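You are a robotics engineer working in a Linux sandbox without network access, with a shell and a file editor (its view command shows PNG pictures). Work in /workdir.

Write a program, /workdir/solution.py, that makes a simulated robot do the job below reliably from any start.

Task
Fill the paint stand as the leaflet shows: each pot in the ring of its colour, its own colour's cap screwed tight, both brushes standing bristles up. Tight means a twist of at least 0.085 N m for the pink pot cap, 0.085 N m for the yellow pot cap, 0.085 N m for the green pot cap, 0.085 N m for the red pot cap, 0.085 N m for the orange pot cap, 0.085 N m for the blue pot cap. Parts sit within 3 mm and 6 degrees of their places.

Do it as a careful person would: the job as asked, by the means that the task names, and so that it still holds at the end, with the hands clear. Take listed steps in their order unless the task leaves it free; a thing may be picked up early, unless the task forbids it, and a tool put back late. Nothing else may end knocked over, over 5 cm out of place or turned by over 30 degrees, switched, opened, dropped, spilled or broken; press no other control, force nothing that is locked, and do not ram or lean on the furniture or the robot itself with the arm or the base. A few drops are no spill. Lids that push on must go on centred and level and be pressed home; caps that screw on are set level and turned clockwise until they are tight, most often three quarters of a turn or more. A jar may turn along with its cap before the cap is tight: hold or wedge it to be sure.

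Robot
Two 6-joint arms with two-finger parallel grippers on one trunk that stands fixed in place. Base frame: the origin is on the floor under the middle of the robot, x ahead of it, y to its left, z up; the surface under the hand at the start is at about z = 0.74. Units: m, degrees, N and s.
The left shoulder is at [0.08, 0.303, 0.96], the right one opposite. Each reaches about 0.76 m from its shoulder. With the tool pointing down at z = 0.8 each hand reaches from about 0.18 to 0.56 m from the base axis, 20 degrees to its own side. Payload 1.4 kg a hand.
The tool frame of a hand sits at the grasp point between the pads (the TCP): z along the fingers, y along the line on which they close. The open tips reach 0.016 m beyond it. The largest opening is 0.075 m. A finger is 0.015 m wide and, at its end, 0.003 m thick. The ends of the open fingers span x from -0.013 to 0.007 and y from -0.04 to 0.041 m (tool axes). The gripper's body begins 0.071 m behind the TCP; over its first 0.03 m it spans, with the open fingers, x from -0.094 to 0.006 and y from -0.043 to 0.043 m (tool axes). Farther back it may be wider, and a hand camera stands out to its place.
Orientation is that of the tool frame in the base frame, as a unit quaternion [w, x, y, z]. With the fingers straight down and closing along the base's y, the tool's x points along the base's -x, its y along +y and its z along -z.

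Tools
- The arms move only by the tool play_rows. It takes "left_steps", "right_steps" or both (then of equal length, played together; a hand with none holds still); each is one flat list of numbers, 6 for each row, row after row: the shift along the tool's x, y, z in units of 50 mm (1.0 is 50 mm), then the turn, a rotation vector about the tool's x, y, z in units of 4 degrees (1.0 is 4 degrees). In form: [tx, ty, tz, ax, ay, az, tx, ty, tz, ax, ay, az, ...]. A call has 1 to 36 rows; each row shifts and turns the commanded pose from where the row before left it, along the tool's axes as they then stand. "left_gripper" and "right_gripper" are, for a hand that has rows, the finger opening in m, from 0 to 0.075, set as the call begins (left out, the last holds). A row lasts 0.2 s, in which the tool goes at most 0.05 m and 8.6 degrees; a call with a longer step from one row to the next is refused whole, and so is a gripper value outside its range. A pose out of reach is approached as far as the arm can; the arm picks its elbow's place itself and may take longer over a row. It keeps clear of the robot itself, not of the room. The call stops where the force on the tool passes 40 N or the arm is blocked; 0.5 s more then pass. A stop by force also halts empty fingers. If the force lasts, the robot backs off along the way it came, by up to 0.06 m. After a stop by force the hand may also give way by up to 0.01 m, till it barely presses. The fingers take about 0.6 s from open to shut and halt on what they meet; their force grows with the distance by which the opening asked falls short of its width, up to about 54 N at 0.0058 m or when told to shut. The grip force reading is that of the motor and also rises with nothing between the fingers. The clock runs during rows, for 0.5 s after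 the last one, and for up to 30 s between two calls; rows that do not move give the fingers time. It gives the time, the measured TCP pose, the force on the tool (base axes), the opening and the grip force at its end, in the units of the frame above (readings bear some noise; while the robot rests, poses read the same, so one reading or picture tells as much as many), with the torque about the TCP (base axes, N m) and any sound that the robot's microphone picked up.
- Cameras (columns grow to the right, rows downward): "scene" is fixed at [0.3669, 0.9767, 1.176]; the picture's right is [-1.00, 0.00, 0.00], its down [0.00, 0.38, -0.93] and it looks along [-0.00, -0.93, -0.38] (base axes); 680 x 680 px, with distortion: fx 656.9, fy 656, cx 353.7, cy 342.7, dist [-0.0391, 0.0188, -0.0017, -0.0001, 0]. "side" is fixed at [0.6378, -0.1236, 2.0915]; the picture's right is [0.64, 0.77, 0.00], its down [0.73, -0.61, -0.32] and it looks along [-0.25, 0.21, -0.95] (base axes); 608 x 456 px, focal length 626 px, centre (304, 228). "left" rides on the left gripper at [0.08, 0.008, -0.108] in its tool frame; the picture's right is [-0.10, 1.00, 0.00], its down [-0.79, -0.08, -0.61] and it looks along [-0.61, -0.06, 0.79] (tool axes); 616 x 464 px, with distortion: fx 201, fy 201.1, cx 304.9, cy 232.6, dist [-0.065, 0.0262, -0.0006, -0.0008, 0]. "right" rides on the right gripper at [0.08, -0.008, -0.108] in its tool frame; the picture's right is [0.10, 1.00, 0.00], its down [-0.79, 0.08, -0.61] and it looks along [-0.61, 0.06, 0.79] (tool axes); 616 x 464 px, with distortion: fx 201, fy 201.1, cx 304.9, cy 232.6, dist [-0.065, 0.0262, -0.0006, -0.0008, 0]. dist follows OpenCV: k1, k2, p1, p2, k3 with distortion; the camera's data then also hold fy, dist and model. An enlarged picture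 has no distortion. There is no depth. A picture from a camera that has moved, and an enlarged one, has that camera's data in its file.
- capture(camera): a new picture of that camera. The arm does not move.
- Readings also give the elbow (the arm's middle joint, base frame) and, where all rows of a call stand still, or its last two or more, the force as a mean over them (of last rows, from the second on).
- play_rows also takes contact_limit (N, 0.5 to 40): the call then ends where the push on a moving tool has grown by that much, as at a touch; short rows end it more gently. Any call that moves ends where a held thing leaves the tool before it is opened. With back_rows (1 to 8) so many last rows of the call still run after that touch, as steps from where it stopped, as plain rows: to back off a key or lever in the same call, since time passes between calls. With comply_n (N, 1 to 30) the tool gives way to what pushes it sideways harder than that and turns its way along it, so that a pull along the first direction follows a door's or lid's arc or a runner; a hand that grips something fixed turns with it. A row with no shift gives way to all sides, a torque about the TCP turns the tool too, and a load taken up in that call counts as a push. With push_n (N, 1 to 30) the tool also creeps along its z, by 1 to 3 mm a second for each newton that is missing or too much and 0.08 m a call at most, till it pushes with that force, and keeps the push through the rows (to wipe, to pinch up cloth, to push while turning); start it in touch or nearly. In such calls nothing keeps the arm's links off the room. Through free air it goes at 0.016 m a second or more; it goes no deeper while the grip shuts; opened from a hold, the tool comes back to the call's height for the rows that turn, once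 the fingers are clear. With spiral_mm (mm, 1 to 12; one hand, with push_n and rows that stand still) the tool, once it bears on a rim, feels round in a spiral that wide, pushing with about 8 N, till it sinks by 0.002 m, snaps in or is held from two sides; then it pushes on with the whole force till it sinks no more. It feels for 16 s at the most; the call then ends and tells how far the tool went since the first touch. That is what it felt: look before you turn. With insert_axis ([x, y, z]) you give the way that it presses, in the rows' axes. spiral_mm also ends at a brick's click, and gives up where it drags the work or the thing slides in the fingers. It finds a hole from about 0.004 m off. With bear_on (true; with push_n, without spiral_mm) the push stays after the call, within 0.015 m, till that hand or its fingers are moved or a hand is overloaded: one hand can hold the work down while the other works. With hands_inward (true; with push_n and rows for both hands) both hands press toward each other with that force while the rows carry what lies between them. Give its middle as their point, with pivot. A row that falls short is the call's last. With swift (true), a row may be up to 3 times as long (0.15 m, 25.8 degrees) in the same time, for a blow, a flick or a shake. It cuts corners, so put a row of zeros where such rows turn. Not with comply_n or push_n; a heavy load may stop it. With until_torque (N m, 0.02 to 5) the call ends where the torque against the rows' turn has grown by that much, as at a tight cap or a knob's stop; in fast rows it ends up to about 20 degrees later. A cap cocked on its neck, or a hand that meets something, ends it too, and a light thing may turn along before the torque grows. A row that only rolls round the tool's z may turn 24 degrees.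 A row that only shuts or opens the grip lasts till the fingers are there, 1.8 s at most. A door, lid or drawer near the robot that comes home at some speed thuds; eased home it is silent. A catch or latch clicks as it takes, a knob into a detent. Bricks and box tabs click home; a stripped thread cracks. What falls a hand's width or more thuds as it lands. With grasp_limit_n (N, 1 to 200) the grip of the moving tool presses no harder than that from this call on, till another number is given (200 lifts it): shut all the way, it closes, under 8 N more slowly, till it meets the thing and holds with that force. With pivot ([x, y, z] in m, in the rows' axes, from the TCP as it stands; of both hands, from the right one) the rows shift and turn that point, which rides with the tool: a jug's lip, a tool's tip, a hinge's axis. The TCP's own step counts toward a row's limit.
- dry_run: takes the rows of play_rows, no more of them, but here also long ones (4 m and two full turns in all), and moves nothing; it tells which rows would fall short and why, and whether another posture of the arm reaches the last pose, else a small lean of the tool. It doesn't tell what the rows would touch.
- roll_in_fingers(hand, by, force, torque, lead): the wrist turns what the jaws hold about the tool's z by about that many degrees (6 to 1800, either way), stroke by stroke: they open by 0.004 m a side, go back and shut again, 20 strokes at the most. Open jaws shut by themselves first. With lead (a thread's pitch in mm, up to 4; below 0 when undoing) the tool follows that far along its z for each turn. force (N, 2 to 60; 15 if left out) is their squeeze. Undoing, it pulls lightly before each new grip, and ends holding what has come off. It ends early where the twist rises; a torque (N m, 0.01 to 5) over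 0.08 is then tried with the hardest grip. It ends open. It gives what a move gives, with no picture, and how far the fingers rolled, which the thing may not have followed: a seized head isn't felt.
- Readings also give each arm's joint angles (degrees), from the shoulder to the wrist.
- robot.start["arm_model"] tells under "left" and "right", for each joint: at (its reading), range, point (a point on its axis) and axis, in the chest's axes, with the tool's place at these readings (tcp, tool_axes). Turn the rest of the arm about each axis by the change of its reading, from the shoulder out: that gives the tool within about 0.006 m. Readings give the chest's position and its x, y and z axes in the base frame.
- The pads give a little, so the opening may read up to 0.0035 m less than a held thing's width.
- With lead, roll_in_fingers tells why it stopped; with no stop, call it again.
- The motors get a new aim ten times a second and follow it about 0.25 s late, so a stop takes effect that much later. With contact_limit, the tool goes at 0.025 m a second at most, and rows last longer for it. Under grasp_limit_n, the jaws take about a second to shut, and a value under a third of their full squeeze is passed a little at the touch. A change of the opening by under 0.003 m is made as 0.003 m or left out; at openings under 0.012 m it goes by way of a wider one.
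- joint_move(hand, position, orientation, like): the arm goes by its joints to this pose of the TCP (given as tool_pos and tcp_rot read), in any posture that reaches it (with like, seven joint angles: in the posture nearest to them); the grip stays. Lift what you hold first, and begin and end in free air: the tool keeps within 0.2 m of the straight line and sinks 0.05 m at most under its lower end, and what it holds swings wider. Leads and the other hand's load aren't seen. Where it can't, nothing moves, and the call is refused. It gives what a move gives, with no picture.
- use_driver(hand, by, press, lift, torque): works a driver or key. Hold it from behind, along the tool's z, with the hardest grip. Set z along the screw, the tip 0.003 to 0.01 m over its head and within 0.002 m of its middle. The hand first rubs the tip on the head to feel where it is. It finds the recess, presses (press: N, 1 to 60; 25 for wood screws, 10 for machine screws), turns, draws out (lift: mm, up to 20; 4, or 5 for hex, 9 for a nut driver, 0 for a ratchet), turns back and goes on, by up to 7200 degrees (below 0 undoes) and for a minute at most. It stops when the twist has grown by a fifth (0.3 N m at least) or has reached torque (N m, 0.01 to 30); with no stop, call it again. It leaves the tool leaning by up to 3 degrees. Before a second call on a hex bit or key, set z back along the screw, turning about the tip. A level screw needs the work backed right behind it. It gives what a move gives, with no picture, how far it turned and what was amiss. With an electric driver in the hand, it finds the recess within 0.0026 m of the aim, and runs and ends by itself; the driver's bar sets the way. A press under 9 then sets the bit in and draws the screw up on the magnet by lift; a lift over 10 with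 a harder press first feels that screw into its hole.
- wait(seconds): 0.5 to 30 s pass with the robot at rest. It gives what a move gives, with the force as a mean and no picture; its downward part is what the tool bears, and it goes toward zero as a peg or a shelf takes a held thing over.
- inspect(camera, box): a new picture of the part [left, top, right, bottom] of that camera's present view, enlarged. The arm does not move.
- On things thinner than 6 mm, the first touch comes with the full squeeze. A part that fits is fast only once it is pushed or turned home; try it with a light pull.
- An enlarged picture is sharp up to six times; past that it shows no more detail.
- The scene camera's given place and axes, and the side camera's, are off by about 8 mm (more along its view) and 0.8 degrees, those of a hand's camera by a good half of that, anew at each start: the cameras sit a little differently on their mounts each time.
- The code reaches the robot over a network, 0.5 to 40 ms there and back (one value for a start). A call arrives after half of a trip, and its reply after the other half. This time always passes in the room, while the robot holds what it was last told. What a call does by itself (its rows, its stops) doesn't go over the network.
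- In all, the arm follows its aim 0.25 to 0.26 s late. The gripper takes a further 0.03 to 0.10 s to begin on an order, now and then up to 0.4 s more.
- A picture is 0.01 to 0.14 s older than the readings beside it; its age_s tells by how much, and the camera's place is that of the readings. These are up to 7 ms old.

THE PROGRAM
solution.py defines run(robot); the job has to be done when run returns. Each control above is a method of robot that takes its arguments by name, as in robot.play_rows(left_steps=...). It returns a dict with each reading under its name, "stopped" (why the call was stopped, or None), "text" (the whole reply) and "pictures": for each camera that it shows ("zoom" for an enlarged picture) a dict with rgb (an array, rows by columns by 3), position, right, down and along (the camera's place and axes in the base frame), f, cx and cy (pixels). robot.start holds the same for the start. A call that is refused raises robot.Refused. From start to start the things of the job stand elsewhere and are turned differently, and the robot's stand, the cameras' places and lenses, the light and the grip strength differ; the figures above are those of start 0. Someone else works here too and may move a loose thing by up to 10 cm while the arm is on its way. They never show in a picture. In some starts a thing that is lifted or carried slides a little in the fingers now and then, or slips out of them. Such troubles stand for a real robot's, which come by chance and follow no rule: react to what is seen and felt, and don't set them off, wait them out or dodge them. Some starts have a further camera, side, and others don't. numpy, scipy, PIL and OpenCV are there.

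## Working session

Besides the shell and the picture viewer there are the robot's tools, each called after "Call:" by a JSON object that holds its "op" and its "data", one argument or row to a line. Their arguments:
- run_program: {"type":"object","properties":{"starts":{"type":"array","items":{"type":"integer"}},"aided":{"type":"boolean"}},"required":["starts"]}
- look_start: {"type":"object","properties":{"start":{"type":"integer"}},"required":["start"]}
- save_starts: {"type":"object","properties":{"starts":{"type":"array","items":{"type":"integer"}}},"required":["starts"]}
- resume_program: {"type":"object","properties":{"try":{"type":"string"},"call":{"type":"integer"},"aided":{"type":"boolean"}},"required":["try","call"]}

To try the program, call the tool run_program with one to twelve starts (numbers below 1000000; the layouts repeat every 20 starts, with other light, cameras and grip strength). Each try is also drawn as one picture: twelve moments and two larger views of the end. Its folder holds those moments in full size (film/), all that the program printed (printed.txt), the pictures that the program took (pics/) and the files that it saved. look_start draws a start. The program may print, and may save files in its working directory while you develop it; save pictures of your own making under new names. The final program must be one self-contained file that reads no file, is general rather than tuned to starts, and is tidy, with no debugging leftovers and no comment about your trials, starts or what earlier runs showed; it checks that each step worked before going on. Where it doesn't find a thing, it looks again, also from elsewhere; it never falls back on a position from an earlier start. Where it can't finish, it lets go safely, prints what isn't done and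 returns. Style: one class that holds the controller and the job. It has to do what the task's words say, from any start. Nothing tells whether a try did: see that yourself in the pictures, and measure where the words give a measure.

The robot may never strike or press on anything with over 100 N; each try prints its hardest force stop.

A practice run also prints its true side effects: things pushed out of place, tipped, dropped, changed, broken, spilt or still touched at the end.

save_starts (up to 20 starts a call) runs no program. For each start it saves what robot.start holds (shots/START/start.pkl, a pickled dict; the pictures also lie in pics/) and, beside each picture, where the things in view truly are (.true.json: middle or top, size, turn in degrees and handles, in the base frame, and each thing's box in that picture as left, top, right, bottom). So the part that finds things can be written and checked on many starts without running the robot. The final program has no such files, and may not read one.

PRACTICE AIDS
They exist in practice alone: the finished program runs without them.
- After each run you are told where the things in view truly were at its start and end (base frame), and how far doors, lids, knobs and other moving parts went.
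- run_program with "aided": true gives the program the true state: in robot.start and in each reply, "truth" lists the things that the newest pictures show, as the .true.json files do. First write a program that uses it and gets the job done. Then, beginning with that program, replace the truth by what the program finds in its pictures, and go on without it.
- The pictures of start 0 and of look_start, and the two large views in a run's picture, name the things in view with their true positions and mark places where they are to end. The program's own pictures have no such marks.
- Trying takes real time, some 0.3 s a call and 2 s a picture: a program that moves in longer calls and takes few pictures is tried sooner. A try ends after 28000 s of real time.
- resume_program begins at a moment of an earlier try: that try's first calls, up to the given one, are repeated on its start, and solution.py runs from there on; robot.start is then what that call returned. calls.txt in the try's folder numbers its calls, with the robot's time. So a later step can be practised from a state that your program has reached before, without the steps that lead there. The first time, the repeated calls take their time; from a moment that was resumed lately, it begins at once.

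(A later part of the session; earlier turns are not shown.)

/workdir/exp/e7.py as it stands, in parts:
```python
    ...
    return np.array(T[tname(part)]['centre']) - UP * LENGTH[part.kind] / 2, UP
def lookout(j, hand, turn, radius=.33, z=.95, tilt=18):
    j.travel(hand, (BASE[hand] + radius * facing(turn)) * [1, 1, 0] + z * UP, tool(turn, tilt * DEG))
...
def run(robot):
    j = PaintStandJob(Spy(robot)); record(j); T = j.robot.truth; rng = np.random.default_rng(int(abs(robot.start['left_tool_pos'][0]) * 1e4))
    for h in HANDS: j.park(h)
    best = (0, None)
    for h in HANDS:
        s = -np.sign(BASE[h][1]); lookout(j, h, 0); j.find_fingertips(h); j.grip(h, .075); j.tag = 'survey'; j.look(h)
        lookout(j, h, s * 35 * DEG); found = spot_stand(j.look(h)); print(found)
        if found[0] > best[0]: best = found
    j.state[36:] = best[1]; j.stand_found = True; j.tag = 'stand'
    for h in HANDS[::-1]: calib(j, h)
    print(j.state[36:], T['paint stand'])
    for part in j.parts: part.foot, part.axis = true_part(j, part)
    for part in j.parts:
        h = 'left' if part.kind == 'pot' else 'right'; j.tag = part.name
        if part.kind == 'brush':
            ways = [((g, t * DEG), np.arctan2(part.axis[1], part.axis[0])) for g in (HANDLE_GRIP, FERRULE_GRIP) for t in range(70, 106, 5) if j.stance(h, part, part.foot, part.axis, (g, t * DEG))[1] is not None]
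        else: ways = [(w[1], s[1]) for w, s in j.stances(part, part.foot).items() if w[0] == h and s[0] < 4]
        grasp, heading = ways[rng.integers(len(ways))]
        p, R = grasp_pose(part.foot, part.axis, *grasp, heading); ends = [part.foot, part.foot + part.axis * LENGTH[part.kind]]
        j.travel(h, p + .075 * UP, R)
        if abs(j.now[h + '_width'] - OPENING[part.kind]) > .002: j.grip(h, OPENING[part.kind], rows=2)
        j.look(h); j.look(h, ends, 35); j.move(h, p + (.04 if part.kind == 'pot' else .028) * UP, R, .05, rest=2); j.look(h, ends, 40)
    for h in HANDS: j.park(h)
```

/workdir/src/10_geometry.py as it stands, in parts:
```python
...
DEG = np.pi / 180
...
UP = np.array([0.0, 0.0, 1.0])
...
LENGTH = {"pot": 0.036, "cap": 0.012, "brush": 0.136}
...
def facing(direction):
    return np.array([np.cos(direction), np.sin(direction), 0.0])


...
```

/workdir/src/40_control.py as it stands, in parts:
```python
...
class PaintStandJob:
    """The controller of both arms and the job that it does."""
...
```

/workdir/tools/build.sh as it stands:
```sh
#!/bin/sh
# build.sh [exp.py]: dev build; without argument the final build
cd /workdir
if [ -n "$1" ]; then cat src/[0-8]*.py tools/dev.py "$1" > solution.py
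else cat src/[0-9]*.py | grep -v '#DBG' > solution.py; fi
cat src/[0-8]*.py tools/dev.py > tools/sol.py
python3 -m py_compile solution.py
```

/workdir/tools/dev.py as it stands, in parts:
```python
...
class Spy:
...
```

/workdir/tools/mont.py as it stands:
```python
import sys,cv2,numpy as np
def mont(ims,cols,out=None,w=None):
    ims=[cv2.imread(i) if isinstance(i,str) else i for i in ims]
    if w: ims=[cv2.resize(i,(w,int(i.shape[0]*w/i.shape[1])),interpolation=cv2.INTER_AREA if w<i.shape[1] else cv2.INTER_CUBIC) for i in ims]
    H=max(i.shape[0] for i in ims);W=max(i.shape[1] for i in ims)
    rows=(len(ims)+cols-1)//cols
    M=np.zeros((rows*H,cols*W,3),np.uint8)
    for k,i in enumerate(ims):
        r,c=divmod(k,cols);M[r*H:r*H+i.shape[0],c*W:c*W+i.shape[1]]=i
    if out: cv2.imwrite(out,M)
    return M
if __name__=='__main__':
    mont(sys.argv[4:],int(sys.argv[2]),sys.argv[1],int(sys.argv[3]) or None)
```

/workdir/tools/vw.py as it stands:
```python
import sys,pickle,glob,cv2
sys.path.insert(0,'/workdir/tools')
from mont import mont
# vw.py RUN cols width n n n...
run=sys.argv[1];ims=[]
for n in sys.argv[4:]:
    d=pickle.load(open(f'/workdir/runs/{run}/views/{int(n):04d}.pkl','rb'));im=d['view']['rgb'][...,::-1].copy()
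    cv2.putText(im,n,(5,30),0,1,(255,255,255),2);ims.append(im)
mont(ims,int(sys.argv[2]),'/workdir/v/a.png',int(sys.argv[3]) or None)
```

Call:
{"op": "run_program", "data": {
  "starts": [1,2,8,9,13,16],
  "aided": true
}}

```text
start 1: the program crashed; ended at 72 s after 50 calls; force stops 0; side effects: none; picture: runs/028_start1/film.png
truly, at the start (base frame, m): paint stand middle [0.54, 0.043, 0.757], turned -169.0 degrees; pink paint pot middle [0.61, 0.348, 0.763], turned -42.0 degrees; yellow paint pot middle [0.45, 0.353, 0.763], turned -142.0 degrees; green paint pot middle [0.522, 0.297, 0.763], turned -78.0 degrees; red paint pot middle [0.607, 0.258, 0.763], turned -17.0 degrees; orange paint pot middle [0.448, 0.263, 0.763], turned -117.0 degrees; blue paint pot middle [0.53, 0.35, 0.763], turned -92.0 degrees; chubby brush middle [0.531, -0.3, 0.762], turned -90.0 degrees; chubby brush middle [0.531, -0.346, 0.762], turned -90.0 degrees; pink pot cap middle [0.467, -0.251, 0.751], turned -130.0 degrees; yellow pot cap middle [0.619, -0.251, 0.751], turned -50.0 degrees; green pot cap middle [0.527, -0.197, 0.751], turned -110.0 degrees; red pot cap middle [0.451, -0.197, 0.751], turned -150.0 degrees; orange pot cap middle [0.543, -0.251, 0.751], turned -90.0 degrees; blue pot cap middle [0.603, -0.197, 0.751], turned -70.0 degrees; cap tray middle [0.535, -0.265, 0.75], turned -90.0 degrees
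truly, at the end (base frame, m): paint stand middle [0.54, 0.043, 0.757], turned -169.0 degrees; pink paint pot middle [0.61, 0.348, 0.763], turned -42.0 degrees; yellow paint pot middle [0.45, 0.353, 0.763], turned -142.0 degrees; green paint pot middle [0.522, 0.297, 0.763], turned -78.0 degrees; red paint pot middle [0.607, 0.258, 0.763], turned -17.0 degrees; orange paint pot middle [0.448, 0.263, 0.763], turned -117.0 degrees; blue paint pot middle [0.53, 0.35, 0.763], turned -92.0 degrees; chubby brush middle [0.531, -0.3, 0.762], turned -90.0 degrees; chubby brush middle [0.531, -0.346, 0.762], turned -90.0 degrees; pink pot cap middle [0.467, -0.251, 0.751], turned -130.0 degrees; yellow pot cap middle [0.619, -0.251, 0.751], turned -50.0 degrees; green pot cap middle [0.527, -0.197, 0.751], turned -110.0 degrees; red pot cap middle [0.451, -0.197, 0.751], turned -150.0 degrees; orange pot cap middle [0.543, -0.251, 0.751], turned -90.0 degrees; blue pot cap middle [0.603, -0.197, 0.751], turned -70.0 degrees; pot tray middle [0.529, 0.305, 0.747], turned -92.0 degrees
TIPS left [-0.9636  0.8954  2.9022] [-0.01 -0.26 -0.02 -0.01  0.25 -0.01  0.06 -0.05 -0.12  0.18 -0.04  0.08]
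(np.float32(3.3340552), array([0.5425, 0.04  , 3.351 ]))
TIPS right [5.2242 0.4202 0.2326] [-0.06 -0.14  0.03 -0.12 -0.    0.02 -0.05 -0.1   0.06  0.16 -0.03  0.05  0.05  0.16]
(np.float32(1.5368563), array([0.5875, 0.0825, 3.2114]))
LEARN right [ 5.08  1.92 -5.7 ] [-13.9 -26.2  -1.8] 7.9 [  0.5333   0.0395 187.9567]
LEARN right [ 0.14  0.14 -0.17] [ 1.7 -1.3  0.2] 3.0 [  0.5356   0.0413 187.7223]
LEARN right [-0.67 -0.7  -1.29] [-7.9 -2.1 -0.3] 9.9 [  0.538    0.0416 190.3909]
LEARN right [-1.52  0.24 -0.5 ] [-0.9 13.4 16.3] 87.3 [  0.5408   0.0442 190.9121]
LEARN right [-0.1  -0.6   0.06] [-5.7  0.5  0.4] 34.5 [  0.5421   0.044  190.3788]
LEARN left [ 0.52 -1.38  2.18] [ 5.1 -2.2  1.5] 1.6 [  0.5414   0.0448 190.5148]
LEARN left [-0.14 -0.11  0.  ] [ 0.1 -0.5  1.3] 1.5 [  0.5412   0.0449 190.5434]
LEARN left [ 0.11 -0.29 -0.13] [-0.7  0.2  0.3] 1.9 [  0.5409   0.0453 190.6192]
LEARN left [ 0.03 -0.21 -0.08] [ 0.8 -0.9 -1.1] 7.0 [  0.5403   0.046  190.7227]
LEARN left [-0.22  0.09  0.18] [-1.2  1.4 -0.7] 4.8 [  0.5396   0.0469 190.8191]
[0.5396 0.0469 3.3304] {'name': 'paint stand', 'centre': [0.54, 0.043, 0.757], 'size': [0.29, 0.15, 0.034], 'yaw': -169.0, 'tilt': 0, 'foot_top_z': [0.74, 0.774]}
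Traceback (most recent call last):
  File "solution.py", line 794, in run
    for part in j.parts: part.foot, part.axis = true_part(j, part)
                                                ~~~~~~~~~^^^^^^^^^
  File "solution.py", line 773, in true_part
    b = T['brush%d' % (j.parts.index(part) - 12)]; ax = facing((b['yaw'] + 90) * DEG); return np.array(b['centre']) - ax * .068, ax
                       ~~~~~~~~~~~~~^^^^^^
ValueError: The truth value of an array with more than one element is ambiguous. Use a.any() or a.all()

start 2: the program crashed; ended at 71 s after 50 calls; force stops 0; side effects: none; picture: runs/028_start2/film.png
truly, at the start (base frame, m): paint stand middle [0.534, -0.04, 0.757], turned 13.0 degrees; pink paint pot middle [0.597, 0.34, 0.763], turned -36.0 degrees; yellow paint pot middle [0.438, 0.328, 0.763], turned -136.0 degrees; green paint pot middle [0.509, 0.258, 0.763], turned 117.0 degrees; red paint pot middle [0.604, 0.25, 0.763], turned -11.0 degrees; orange paint pot middle [0.444, 0.238, 0.763], turned -111.0 degrees; blue paint pot middle [0.495, 0.331, 0.763], turned 20.0 degrees; chubby brush middle [0.531, -0.35, 0.762], turned -90.0 degrees; chubby brush middle [0.531, -0.396, 0.762], turned -90.0 degrees; pink pot cap middle [0.467, -0.301, 0.751], turned -130.0 degrees; yellow pot cap middle [0.619, -0.301, 0.751], turned -50.0 degrees; green pot cap middle [0.527, -0.247, 0.751], turned -110.0 degrees; red pot cap middle [0.451, -0.247, 0.751], turned -150.0 degrees; orange pot cap middle [0.543, -0.301, 0.751], turned -90.0 degrees; blue pot cap middle [0.603, -0.247, 0.751], turned -70.0 degrees; pot tray middle [0.521, 0.289, 0.747], turned -86.0 degrees
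truly, at the end (base frame, m): paint stand middle [0.534, -0.04, 0.757], turned 13.0 degrees; pink paint pot middle [0.597, 0.34, 0.763], turned -36.0 degrees; yellow paint pot middle [0.438, 0.328, 0.763], turned -136.0 degrees; green paint pot middle [0.509, 0.258, 0.763], turned 117.0 degrees; red paint pot middle [0.604, 0.25, 0.763], turned -11.0 degrees; orange paint pot middle [0.444, 0.238, 0.763], turned -111.0 degrees; blue paint pot middle [0.495, 0.331, 0.763], turned 20.0 degrees; chubby brush middle [0.531, -0.35, 0.762], turned -90.0 degrees; chubby brush middle [0.531, -0.396, 0.762], turned -90.0 degrees; pink pot cap middle [0.467, -0.301, 0.751], turned -130.0 degrees; yellow pot cap middle [0.619, -0.301, 0.751], turned -50.0 degrees; green pot cap middle [0.527, -0.247, 0.751], turned -110.0 degrees; red pot cap middle [0.451, -0.247, 0.751], turned -150.0 degrees; orange pot cap middle [0.543, -0.301, 0.751], turned -90.0 degrees; blue pot cap middle [0.603, -0.247, 0.751], turned -70.0 degrees; pot tray middle [0.521, 0.289, 0.747], turned -86.0 degrees
TIPS left [  6.7689  -2.4735 -10.7197] [-0.03 -0.04 -0.12 -0.14  0.   -0.02  0.09  0.06  0.04  0.32]
(np.float32(3.133216), array([ 0.5375, -0.04  ,  0.2793]))
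TIPS right [ 0.6053  2.0415 -2.3917] [ 0.07 -0.08 -0.02 -0.27 -0.08  0.03  0.06 -0.03 -0.01  0.11 -0.01  0.1 ]
(np.float32(3.39901), array([ 0.5275, -0.03  ,  0.2793]))
LEARN right [ 0.02  0.24 -1.97] [11.5 -0.2  0.8] 0.7 [ 0.537  -0.0438 14.9946]
LEARN right [1.38 0.43 0.36] [ 1.3 -3.1 -2.8] 3.7 [ 0.5394 -0.0469 12.8543]
LEARN right [ 0.13 -0.18  0.1 ] [-3.3 -0.1  1.6] 5.7 [ 0.5403 -0.0448 13.2546]
LEARN right [-0.01  0.25  0.02] [ 0.7  0.3 -0.7] 3.1 [ 0.5404 -0.0447 13.1391]
LEARN right [-0.08 -0.5  -0.07] [-3.9  0.2 -1.7] 12.3 [ 0.5392 -0.0457 12.4354]
LEARN left [ 0.61 -1.25  2.82] [1.4 2.  7.8] 3.1 [ 0.537  -0.042  12.9097]
LEARN left [-0.52  0.07  0.18] [-0.1 -0.2  0.7] 1.1 [ 0.5363 -0.0405 13.0836]
LEARN left [ 0.36 -0.1   0.02] [ 1.4 -0.2  0.5] 3.1 [ 0.5358 -0.039  13.1303]
LEARN left [ 0.17 -0.17  0.2 ] [ 1.2 -2.7 -1.7] 12.6 [ 0.5357 -0.0379 12.993 ]
LEARN left [-0.15  0.06  0.02] [-2.2  1.  -1.2] 8.2 [ 0.5357 -0.0368 12.8891]
[ 0.5357 -0.0368  0.225 ] {'name': 'paint stand', 'centre': [0.534, -0.04, 0.757], 'size': [0.29, 0.15, 0.034], 'yaw': 13.0, 'tilt': 0, 'foot_top_z': [0.74, 0.774]}
Traceback (most recent call last):
  File "solution.py", line 794, in run
    for part in j.parts: part.foot, part.axis = true_part(j, part)
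                                                ~~~~~~~~~^^^^^^^^^
  File "solution.py", line 773, in true_part
    b = T['brush%d' % (j.parts.index(part) - 12)]; ax = facing((b['yaw'] + 90) * DEG); return np.array(b['centre']) - ax * .068, ax
                       ~~~~~~~~~~~~~^^^^^^
ValueError: The truth value of an array with more than one element is ambiguous. Use a.any() or a.all()

start 8: the program crashed; ended at 73 s after 50 calls; force stops 0; side effects: none; picture: runs/028_start8/film.png
truly, at the start (base frame, m): paint stand middle [0.363, 0.077, 0.757], turned 167.0 degrees; pink paint pot middle [0.399, 0.391, 0.763], turned -50.0 degrees; yellow paint pot middle [0.241, 0.42, 0.763], turned -150.0 degrees; green paint pot middle [0.304, 0.317, 0.763], turned -75.0 degrees; red paint pot middle [0.383, 0.303, 0.763], turned -25.0 degrees; orange paint pot middle [0.225, 0.332, 0.763], turned -125.0 degrees; blue paint pot middle [0.3, 0.391, 0.763], turned -10.0 degrees; chubby brush middle [0.321, -0.248, 0.762], turned -86.0 degrees; chubby brush middle [0.324, -0.294, 0.762], turned -86.0 degrees; pink pot cap middle [0.254, -0.203, 0.751], turned -126.0 degrees; yellow pot cap middle [0.406, -0.193, 0.751], turned -46.0 degrees; green pot cap middle [0.311, -0.145, 0.751], turned -106.0 degrees; red pot cap middle [0.235, -0.15, 0.751], turned -146.0 degrees; orange pot cap middle [0.33, -0.198, 0.751], turned -86.0 degrees; blue pot cap middle [0.387, -0.141, 0.751], turned -66.0 degrees; pot tray middle [0.312, 0.361, 0.747], turned -100.0 degrees
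truly, at the end (base frame, m): paint stand middle [0.363, 0.077, 0.757], turned 167.0 degrees; pink paint pot middle [0.399, 0.391, 0.763], turned -50.0 degrees; yellow paint pot middle [0.241, 0.42, 0.763], turned -150.0 degrees; green paint pot middle [0.304, 0.317, 0.763], turned -75.0 degrees; red paint pot middle [0.383, 0.303, 0.763], turned -25.0 degrees; orange paint pot middle [0.225, 0.332, 0.763], turned -125.0 degrees; blue paint pot middle [0.3, 0.391, 0.763], turned -10.0 degrees; chubby brush middle [0.321, -0.248, 0.762], turned -86.0 degrees; chubby brush middle [0.324, -0.294, 0.762], turned -86.0 degrees; pink pot cap middle [0.254, -0.203, 0.751], turned -126.0 degrees; yellow pot cap middle [0.406, -0.193, 0.751], turned -46.0 degrees; green pot cap middle [0.311, -0.145, 0.751], turned -106.0 degrees; red pot cap middle [0.235, -0.15, 0.751], turned -146.0 degrees; orange pot cap middle [0.33, -0.198, 0.751], turned -86.0 degrees; blue pot cap middle [0.387, -0.141, 0.751], turned -66.0 degrees; blue plug middle [0.427, -0.513, 0.746], turned -90.0 degrees
TIPS left [-0.8724  3.2348 -1.2098] [-16.25  -3.2    0.03  -0.55   0.04  -0.27   0.05   0.13  -0.09  -0.06   0.01   0.16  -0.06   0.05]
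(np.float32(4.24845), array([0.3575, 0.0725, 2.9322]))
TIPS right [ 1.1619  1.0814 -0.474 ] [  0.03  -0.18 -11.36  10.8   -0.02  -0.01   0.12  -0.04   0.03   0.14  -0.04  -0.09  -0.03   0.19  -0.07   0.03]
(np.float32(4.803313), array([0.355 , 0.0825, 2.9322]))
LEARN right [ 0.62 -1.46  0.88] [ 5.7 -4.8 -1.4] 0.1 [  0.361    0.0802 169.7457]
LEARN right [1.14 0.8  0.53] [ 3.9 -2.3 -1.1] 5.1 [  0.3656   0.079  167.4402]
LEARN right [0.18 0.06 0.25] [ 1.5 -0.4  0.4] 1.4 [  0.3652   0.0791 166.4696]
LEARN right [-0.03  0.4  -0.14] [ 1.8 -0.4 -0.7] 10.0 [  0.3641   0.0778 166.7177]
LEARN right [-0.03 -0.4   0.09] [-1.8 -0.4 -0.4] 7.5 [  0.3635   0.0774 166.724 ]
LEARN left [ 0.25 -0.27  2.6 ] [ 4.9 -0.3  1.2] 1.4 [  0.3631   0.0781 166.8309]
LEARN left [-0.16 -0.17 -0.15] [ 0.5 -0.6 -1. ] 0.8 [  0.3637   0.0786 166.815 ]
LEARN left [0.46 0.   0.36] [0.6 0.4 0.2] 2.9 [  0.3652   0.0785 166.6067]
LEARN left [ 0.01 -0.1   0.07] [ 0.5 -0.6 -0.6] 2.8 [  0.3653   0.0789 166.5541]
LEARN left [-0.1   0.01  0.05] [-1.5  0.2 -0.1] 4.3 [  0.3654   0.0794 166.5169]
[0.3654 0.0794 2.9063] {'name': 'paint stand', 'centre': [0.363, 0.077, 0.757], 'size': [0.29, 0.15, 0.034], 'yaw': 167.0, 'tilt': 0, 'foot_top_z': [0.74, 0.774]}
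Traceback (most recent call last):
  File "solution.py", line 794, in run
    for part in j.parts: part.foot, part.axis = true_part(j, part)
                                                ~~~~~~~~~^^^^^^^^^
  File "solution.py", line 773, in true_part
    b = T['brush%d' % (j.parts.index(part) - 12)]; ax = facing((b['yaw'] + 90) * DEG); return np.array(b['centre']) - ax * .068, ax
                       ~~~~~~~~~~~~~^^^^^^
ValueError: The truth value of an array with more than one element is ambiguous. Use a.any() or a.all()

start 9: the program crashed; ended at 70 s after 50 calls; force stops 0; side effects: none; picture: runs/028_start9/film.png
truly, at the start (base frame, m): paint stand middle [0.575, 0.037, 0.757], turned -24.0 degrees; pink paint pot middle [0.606, 0.385, 0.763], turned -32.0 degrees; yellow paint pot middle [0.448, 0.362, 0.763], turned -132.0 degrees; green paint pot middle [0.533, 0.274, 0.763], turned -15.0 degrees; red paint pot middle [0.619, 0.295, 0.763], turned -7.0 degrees; orange paint pot middle [0.46, 0.273, 0.763], turned -107.0 degrees; blue paint pot middle [0.526, 0.338, 0.763], turned 112.0 degrees; chubby brush middle [0.53, -0.295, 0.762], turned -88.0 degrees; chubby brush middle [0.532, -0.341, 0.762], turned -88.0 degrees; pink pot cap middle [0.464, -0.249, 0.751], turned -128.0 degrees; yellow pot cap middle [0.616, -0.242, 0.751], turned -48.0 degrees; green pot cap middle [0.521, -0.192, 0.751], turned -108.0 degrees; red pot cap middle [0.445, -0.196, 0.751], turned -148.0 degrees; orange pot cap middle [0.54, -0.246, 0.751], turned -88.0 degrees; blue pot cap middle [0.597, -0.189, 0.751], turned -68.0 degrees; cap tray middle [0.532, -0.26, 0.75], turned -88.0 degrees
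truly, at the end (base frame, m): paint stand middle [0.575, 0.037, 0.757], turned -24.0 degrees; pink paint pot middle [0.606, 0.385, 0.763], turned -32.0 degrees; yellow paint pot middle [0.448, 0.362, 0.763], turned -132.0 degrees; green paint pot middle [0.533, 0.274, 0.763], turned -15.0 degrees; red paint pot middle [0.619, 0.295, 0.763], turned -7.0 degrees; orange paint pot middle [0.46, 0.273, 0.763], turned -107.0 degrees; blue paint pot middle [0.526, 0.338, 0.763], turned 112.0 degrees; chubby brush middle [0.53, -0.295, 0.762], turned -88.0 degrees; chubby brush middle [0.532, -0.341, 0.762], turned -88.0 degrees; pink pot cap middle [0.464, -0.249, 0.751], turned -128.0 degrees; yellow pot cap middle [0.616, -0.242, 0.751], turned -48.0 degrees; green pot cap middle [0.521, -0.192, 0.751], turned -108.0 degrees; red pot cap middle [0.445, -0.196, 0.751], turned -148.0 degrees; orange pot cap middle [0.54, -0.246, 0.751], turned -88.0 degrees; blue pot cap middle [0.597, -0.189, 0.751], turned -68.0 degrees; pot tray middle [0.533, 0.329, 0.747], turned -82.0 degrees
TIPS left [ 0.3118 -2.1325  2.5563] [-0.02 -0.07 -0.01 -0.48  0.01 -0.07  0.16  0.08 -0.    0.18 -0.08 -0.06  0.11  0.06 -0.12  0.03]
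(np.float32(2.4159272), array([0.575 , 0.02  , 5.7945]))
TIPS right [1.8922 2.3535 2.7973] [ 0.03 -0.41 -0.03 -0.15 -0.02  0.03  0.05  0.06  0.06  0.11 -0.09  0.02]
(np.float32(1.6412616), array([0.6125, 0.1025, 5.9341]))
LEARN right [ 3.31 -7.27  3.33] [-34.   -9.3  14. ] 2.1 [  0.561    0.0519 340.157 ]
LEARN right [1.54 1.46 1.95] [11.3 -4.2 -2. ] 15.8 [  0.5626   0.0411 336.4757]
LEARN right [ 0.1  -0.57  0.12] [-4.7 -2.3 -5.6] 16.3 [  0.5597   0.0422 336.078 ]
LEARN left [ 0.28  2.99 -3.31] [ -0.3 -12.7 -12.4] 7.6 [  0.5646   0.0366 335.3049]
LEARN left [-0.23 -0.41 -0.7 ] [2.2 1.7 1.1] 6.6 [  0.5681   0.0327 334.8317]
LEARN left [ 0.35 -0.13  0.01] [-2.5  0.3  1. ] 3.6 [  0.5688   0.0318 334.7817]
LEARN left [ 0.02 -0.07 -0.16] [ 0.9  1.  -0. ] 3.6 [  0.569    0.0308 334.7886]
LEARN left [-0.23  0.06  0.2 ] [-0.2  2.5  0.4] 4.6 [  0.5693   0.0296 334.8324]
[0.5693 0.0296 5.8439] {'name': 'paint stand', 'centre': [0.575, 0.037, 0.757], 'size': [0.29, 0.15, 0.034], 'yaw': -24.0, 'tilt': 0, 'foot_top_z': [0.74, 0.774]}
Traceback (most recent call last):
  File "solution.py", line 794, in run
    for part in j.parts: part.foot, part.axis = true_part(j, part)
                                                ~~~~~~~~~^^^^^^^^^
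  File "solution.py", line 773, in true_part
    b = T['brush%d' % (j.parts.index(part) - 12)]; ax = facing((b['yaw'] + 90) * DEG); return np.array(b['centre']) - ax * .068, ax
                       ~~~~~~~~~~~~~^^^^^^
ValueError: The truth value of an array with more than one element is ambiguous. Use a.any() or a.all()

start 13: the program crashed; ended at 71 s after 50 calls; force stops 0; side effects: none; picture: runs/028_start13/film.png
truly, at the start (base frame, m): paint stand middle [0.571, -0.016, 0.757], turned -78.0 degrees; pink paint pot middle [0.579, 0.327, 0.763], turned -41.0 degrees; yellow paint pot middle [0.419, 0.331, 0.763], turned -141.0 degrees; green paint pot middle [0.486, 0.261, 0.763], turned -23.0 degrees; red paint pot middle [0.577, 0.237, 0.763], turned -16.0 degrees; orange paint pot middle [0.417, 0.241, 0.763], turned -116.0 degrees; blue paint pot middle [0.499, 0.329, 0.763], turned -91.0 degrees; chubby brush middle [0.464, -0.352, 0.762], turned -93.0 degrees; chubby brush middle [0.461, -0.398, 0.762], turned -93.0 degrees; pink pot cap middle [0.403, -0.3, 0.751], turned -133.0 degrees; yellow pot cap middle [0.555, -0.308, 0.751], turned -53.0 degrees; green pot cap middle [0.466, -0.249, 0.751], turned -113.0 degrees; red pot cap middle [0.39, -0.245, 0.751], turned -153.0 degrees; orange pot cap middle [0.479, -0.304, 0.751], turned -93.0 degrees; blue pot cap middle [0.542, -0.254, 0.751], turned -73.0 degrees; cap tray middle [0.47, -0.318, 0.75], turned -93.0 degrees
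truly, at the end (base frame, m): paint stand middle [0.571, -0.016, 0.757], turned -78.0 degrees; pink paint pot middle [0.579, 0.327, 0.763], turned -41.0 degrees; yellow paint pot middle [0.419, 0.331, 0.763], turned -141.0 degrees; green paint pot middle [0.486, 0.261, 0.763], turned -23.0 degrees; red paint pot middle [0.577, 0.237, 0.763], turned -16.0 degrees; orange paint pot middle [0.417, 0.241, 0.763], turned -116.0 degrees; blue paint pot middle [0.499, 0.329, 0.763], turned -91.0 degrees; chubby brush middle [0.464, -0.352, 0.762], turned -93.0 degrees; chubby brush middle [0.461, -0.398, 0.762], turned -93.0 degrees; pink pot cap middle [0.403, -0.3, 0.751], turned -133.0 degrees; yellow pot cap middle [0.555, -0.308, 0.751], turned -53.0 degrees; green pot cap middle [0.466, -0.249, 0.751], turned -113.0 degrees; red pot cap middle [0.39, -0.245, 0.751], turned -153.0 degrees; orange pot cap middle [0.479, -0.304, 0.751], turned -93.0 degrees; blue pot cap middle [0.542, -0.254, 0.751], turned -73.0 degrees; pot tray middle [0.498, 0.284, 0.747], turned -91.0 degrees
TIPS left [-0.9329  1.177  -4.0471] [ 3.39  0.01  7.48 -0.01  3.96 -0.1   7.07  0.09 -0.04  6.33  7.41  5.71]
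(np.float32(2.888724), array([ 0.565 , -0.035 ,  4.8869]))
TIPS right [  9.7946   2.9625 -11.4766] [ 0.01  0.05 -0.03 -0.37 -0.08  0.13  0.08 -0.31 -0.01  0.23  0.01 -0.16  0.07  0.26 -0.06 -0.08]
(np.float32(2.7390044), array([0.59  , 0.015 , 4.9567]))
LEARN right [ 2.55 -3.46  2.87] [-17.4 -19.5 -13.6] 1.4 [  0.5641  -0.0149 284.4378]
LEARN right [0.47 0.34 0.4 ] [ 2.7 -1.1 -0.8] 0.8 [  0.5659  -0.0161 283.1911]
LEARN right [0.38 0.05 0.3 ] [-0.6  0.1  1.5] 3.4 [  0.5661  -0.014  282.8692]
LEARN right [0.11 0.3  0.06] [ 1.4 -1.4 -0.1] 3.4 [  0.5659  -0.0144 282.6579]
LEARN right [-0.06 -0.46  0.05] [-4.   0.3 -1.2] 13.9 [  0.5658  -0.0147 282.2651]
LEARN left [ 1.06  1.2  -0.56] [ 10.8  -5.3 -14.8] 3.4 [  0.5676  -0.0182 281.8806]
LEARN left [ 0.28 -0.05  0.01] [-0.3 -4.5 -5.2] 4.8 [  0.5676  -0.0173 281.9407]
LEARN left [ 0.45 -0.31 -0.22] [-2.9 -1.9 -2.2] 4.9 [  0.5687  -0.0194 281.8003]
LEARN left [ 0.15 -0.1  -0.09] [ 0.5 -2.  -1.3] 2.7 [  0.5684  -0.0191 281.8531]
LEARN left [-0.08  0.02  0.33] [-1.6  1.  -1. ] 7.3 [  0.5681  -0.0187 281.9239]
[ 0.5681 -0.0187  4.9205] {'name': 'paint stand', 'centre': [0.571, -0.016, 0.757], 'size': [0.29, 0.15, 0.034], 'yaw': -78.0, 'tilt': 0, 'foot_top_z': [0.74, 0.774]}
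Traceback (most recent call last):
  File "solution.py", line 794, in run
    for part in j.parts: part.foot, part.axis = true_part(j, part)
                                                ~~~~~~~~~^^^^^^^^^
  File "solution.py", line 773, in true_part
    b = T['brush%d' % (j.parts.index(part) - 12)]; ax = facing((b['yaw'] + 90) * DEG); return np.array(b['centre']) - ax * .068, ax
                       ~~~~~~~~~~~~~^^^^^^
ValueError: The truth value of an array with more than one element is ambiguous. Use a.any() or a.all()

start 16: the program crashed; ended at 71 s after 50 calls; force stops 0; side effects: none; picture: runs/028_start16/film.png
truly, at the start (base frame, m): paint stand middle [0.328, -0.01, 0.757], turned -149.0 degrees; pink paint pot middle [0.415, 0.306, 0.763], turned -47.0 degrees; yellow paint pot middle [0.256, 0.325, 0.763], turned -147.0 degrees; green paint pot middle [0.344, 0.256, 0.763], turned -55.0 degrees; red paint pot middle [0.405, 0.217, 0.763], turned -22.0 degrees; orange paint pot middle [0.246, 0.236, 0.763], turned -122.0 degrees; blue paint pot middle [0.336, 0.316, 0.763], turned -97.0 degrees; chubby brush middle [0.327, -0.351, 0.762], turned -86.0 degrees; chubby brush middle [0.331, -0.396, 0.762], turned -86.0 degrees; pink pot cap middle [0.26, -0.306, 0.751], turned -126.0 degrees; yellow pot cap middle [0.411, -0.295, 0.751], turned -46.0 degrees; green pot cap middle [0.316, -0.248, 0.751], turned -106.0 degrees; red pot cap middle [0.24, -0.254, 0.751], turned -146.0 degrees; orange pot cap middle [0.336, -0.301, 0.751], turned -86.0 degrees; blue pot cap middle [0.391, -0.242, 0.751], turned -66.0 degrees; cap tray middle [0.329, -0.315, 0.75], turned -86.0 degrees
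truly, at the end (base frame, m): paint stand middle [0.328, -0.01, 0.757], turned -149.0 degrees; pink paint pot middle [0.415, 0.306, 0.763], turned -47.0 degrees; yellow paint pot middle [0.256, 0.325, 0.763], turned -147.0 degrees; green paint pot middle [0.344, 0.256, 0.763], turned -55.0 degrees; red paint pot middle [0.405, 0.217, 0.763], turned -22.0 degrees; orange paint pot middle [0.246, 0.236, 0.763], turned -122.0 degrees; blue paint pot middle [0.336, 0.316, 0.763], turned -97.0 degrees; chubby brush middle [0.327, -0.351, 0.762], turned -86.0 degrees; chubby brush middle [0.331, -0.396, 0.762], turned -86.0 degrees; pink pot cap middle [0.26, -0.306, 0.751], turned -126.0 degrees; yellow pot cap middle [0.411, -0.295, 0.751], turned -46.0 degrees; green pot cap middle [0.316, -0.248, 0.751], turned -106.0 degrees; red pot cap middle [0.24, -0.254, 0.751], turned -146.0 degrees; orange pot cap middle [0.336, -0.301, 0.751], turned -86.0 degrees; blue pot cap middle [0.391, -0.242, 0.751], turned -66.0 degrees; green plug middle [0.427, -0.527, 0.746], turned -90.0 degrees
TIPS left [-0.8381 -1.7532 -0.3715] [ 0.04 -0.19  0.   -0.24 -0.13  0.05  0.04 -0.01  0.02  0.05 -0.01  0.01  0.12  0.02 -0.11  0.14]
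(np.float32(4.9083257), array([ 0.325 , -0.025 ,  3.7001]))
TIPS right [10.4284 -2.3944 -9.0117] [ 0.04  0.03  0.08 -0.55 -0.05  0.18  0.   -0.35 -0.02  0.18 -0.   -0.25  0.04  0.21 -0.12 -0.12]
(np.float32(4.6862917), array([0.3325, 0.01  , 3.7001]))
LEARN right [ 2.89 -0.49 -0.12] [-17.9 -21.2 -14. ] 1.6 [  0.3176  -0.0076 212.4827]
LEARN right [0.42 0.63 0.37] [ 3.  -0.6  0.8] 3.2 [  0.3208  -0.009  211.08  ]
LEARN right [ 0.2  -0.16 -0.2 ] [ 0.4 -0.1  1.7] 1.8 [  0.3179  -0.0094 211.222 ]
LEARN right [-0.03  0.32 -0.12] [ 1.3 -0.3 -0.3] 6.9 [  0.3169  -0.0106 211.2997]
LEARN right [-0.06 -0.33  0.09] [-1.4 -0.  -0.1] 5.5 [  0.3164  -0.0108 211.3239]
LEARN left [1.38 2.24 0.86] [-0.2 -7.9 -5.8] 4.3 [  0.3188  -0.0106 211.0514]
LEARN left [-0.44 -0.17 -0.21] [ 1.5 -0.6 -1.2] 2.4 [  0.32    -0.0101 211.0013]
LEARN left [ 0.6  -0.13  0.2 ] [-0.   0.7  1.5] 4.6 [  0.3218  -0.0099 210.7956]
LEARN left [0.05 0.01 0.03] [ 0.6 -0.6 -0.7] 1.1 [  0.322   -0.0098 210.7416]
LEARN left [-0.08 -0.02  0.12] [-1.8 -0.2 -0.6] 6.0 [  0.322   -0.0091 210.774 ]
[ 0.322  -0.0091  3.6787] {'name': 'paint stand', 'centre': [0.328, -0.01, 0.757], 'size': [0.29, 0.15, 0.034], 'yaw': -149.0, 'tilt': 0, 'foot_top_z': [0.74, 0.774]}
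Traceback (most recent call last):
  File "solution.py", line 794, in run
    for part in j.parts: part.foot, part.axis = true_part(j, part)
                                                ~~~~~~~~~^^^^^^^^^
  File "solution.py", line 773, in true_part
    b = T['brush%d' % (j.parts.index(part) - 12)]; ax = facing((b['yaw'] + 90) * DEG); return np.array(b['centre']) - ax * .068, ax
                       ~~~~~~~~~~~~~^^^^^^
ValueError: The truth value of an array with more than one element is ambiguous. Use a.any() or a.all()
```

```bash
cd /workdir && cat >> tools/dev.py <<'E'
def quiet():
    import builtins
    f = open('log.txt', 'w', buffering=1); real = builtins.print
    def p(*a, **k): real(*a, file=f, **{x: y for x, y in k.items() if x != 'file'})
    builtins.print = p
    return real
def tname(part): return part.colour + (' paint pot' if part.kind == 'pot' else ' pot cap')
def true_part(j, part):
    T = j.robot.truth
    if part.kind == 'brush':
        b = T['brush%d' % (part is j.parts[13])]; ax = facing((b['yaw'] + 90) * DEG); return np.array(b['centre']) - ax * .068, ax
    return np.array(T[tname(part)]['centre']) - UP * LENGTH[part.kind] / 2, UP
E
python3 - <<'E'
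s=open('/workdir/exp/e7.py').read()
s=s[s.index('def lookout'):].replace("    j = PaintStandJob(Spy(robot))","    quiet(); j = PaintStandJob(Spy(robot))")
open('/workdir/exp/e7.py','w').write(s)
E
tools/build.sh exp/e7.py; ls runs/028_start1/views; python3 tools/vw.py 028_start1 3 410 27 30 32 34 36 38; cp v/a.png v/b.png; python3 tools/vw.py 028_start13 4 300 5 7 9 11; python3 tools/mont.py v/c.png 1 0 v/b.png v/a.png
```

```text
0005.pkl
0007.pkl
0009.pkl
0011.pkl
0013.pkl
0015.pkl
0019.pkl
0021.pkl
0023.pkl
0025.pkl
0027.pkl
0029.pkl
0031.pkl
0033.pkl
0035.pkl
0037.pkl
0039.pkl
0042.pkl
0044.pkl
0046.pkl
0048.pkl
0050.pklTraceback (most recent call last):
  File "/workdir/tools/vw.py", line 7, in <module>
    d=pickle.load(open(f'/workdir/runs/{run}/views/{int(n):04d}.pkl','rb'));im=d['view']['rgb'][...,::-1].copy()
                  ~~~~^^^^^^^^^^^^^^^^^^^^^^^^^^^^^^^^^^^^^^^^^^^^^^^^^^^^
FileNotFoundError: [Errno 2] No such file or directory: '/workdir/runs/028_start1/views/0030.pkl'
```

View /workdir/v/c.png

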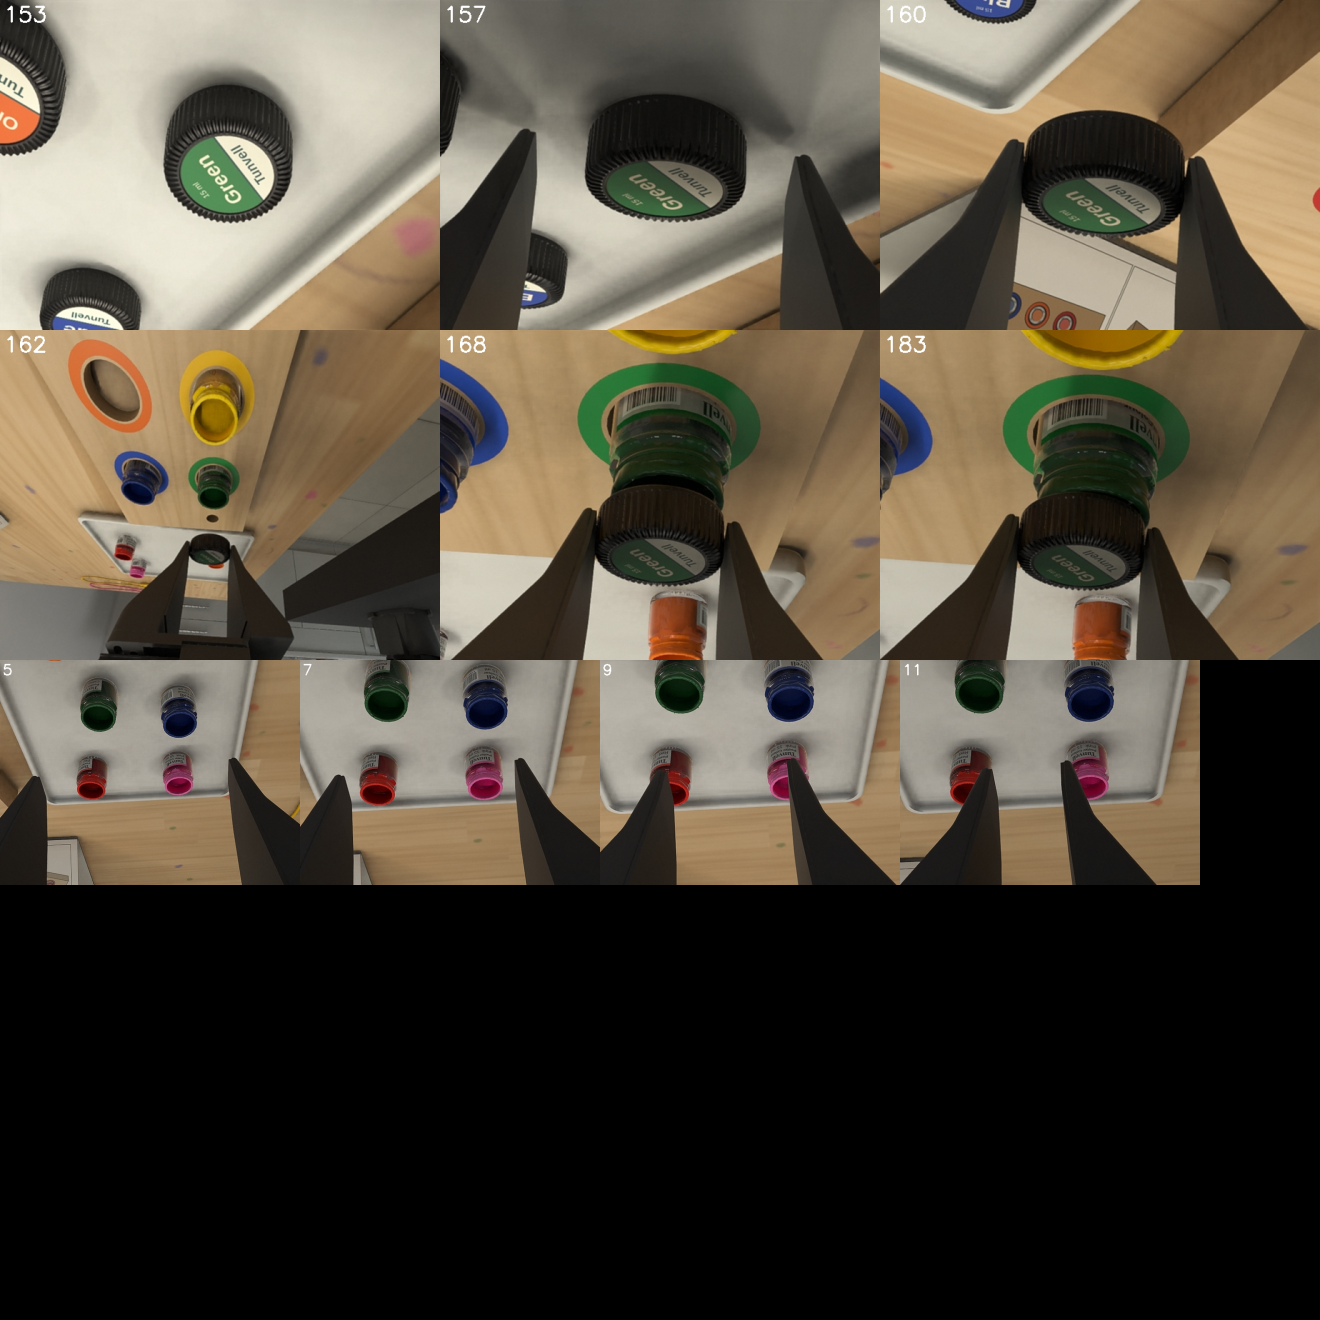

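Call:
{"op": "run_program", "data": {
  "starts": [1],
  "aided": true
}}

```text
start 1: the program ran to its end; ended at 157 s after 126 calls; force stops 0; side effects: none; picture: runs/029_start1/film.png
truly, at the start (base frame, m): paint stand middle [0.54, 0.043, 0.757], turned -169.0 degrees; pink paint pot middle [0.61, 0.348, 0.763], turned -42.0 degrees; yellow paint pot middle [0.45, 0.353, 0.763], turned -142.0 degrees; green paint pot middle [0.522, 0.297, 0.763], turned -78.0 degrees; red paint pot middle [0.607, 0.258, 0.763], turned -17.0 degrees; orange paint pot middle [0.448, 0.263, 0.763], turned -117.0 degrees; blue paint pot middle [0.53, 0.35, 0.763], turned -92.0 degrees; chubby brush middle [0.531, -0.3, 0.762], turned -90.0 degrees; chubby brush middle [0.531, -0.346, 0.762], turned -90.0 degrees; pink pot cap middle [0.467, -0.251, 0.751], turned -130.0 degrees; yellow pot cap middle [0.619, -0.251, 0.751], turned -50.0 degrees; green pot cap middle [0.527, -0.197, 0.751], turned -110.0 degrees; red pot cap middle [0.451, -0.197, 0.751], turned -150.0 degrees; orange pot cap middle [0.543, -0.251, 0.751], turned -90.0 degrees; blue pot cap middle [0.603, -0.197, 0.751], turned -70.0 degrees; cap tray middle [0.535, -0.265, 0.75], turned -90.0 degrees
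truly, at the end (base frame, m): paint stand middle [0.54, 0.043, 0.757], turned -169.0 degrees; pink paint pot middle [0.598, 0.376, 0.763], turned -43.0 degrees; yellow paint pot middle [0.45, 0.353, 0.763], turned -142.0 degrees; green paint pot middle [0.522, 0.297, 0.763], turned -78.0 degrees; red paint pot middle [0.607, 0.258, 0.763], turned -17.0 degrees; orange paint pot middle [0.448, 0.263, 0.763], turned -117.0 degrees; blue paint pot middle [0.53, 0.35, 0.763], turned -92.0 degrees; chubby brush middle [0.531, -0.3, 0.762], turned -90.0 degrees; chubby brush middle [0.531, -0.346, 0.762], turned -90.0 degrees; pink pot cap middle [0.467, -0.251, 0.751], turned -130.0 degrees; yellow pot cap middle [0.619, -0.251, 0.751], turned -50.0 degrees; green pot cap middle [0.527, -0.197, 0.751], turned -110.0 degrees; red pot cap middle [0.451, -0.197, 0.751], turned -150.0 degrees; orange pot cap middle [0.543, -0.251, 0.751], turned -90.0 degrees; blue pot cap middle [0.603, -0.197, 0.751], turned -70.0 degrees; pot tray middle [0.529, 0.305, 0.747], turned -92.0 degrees
```

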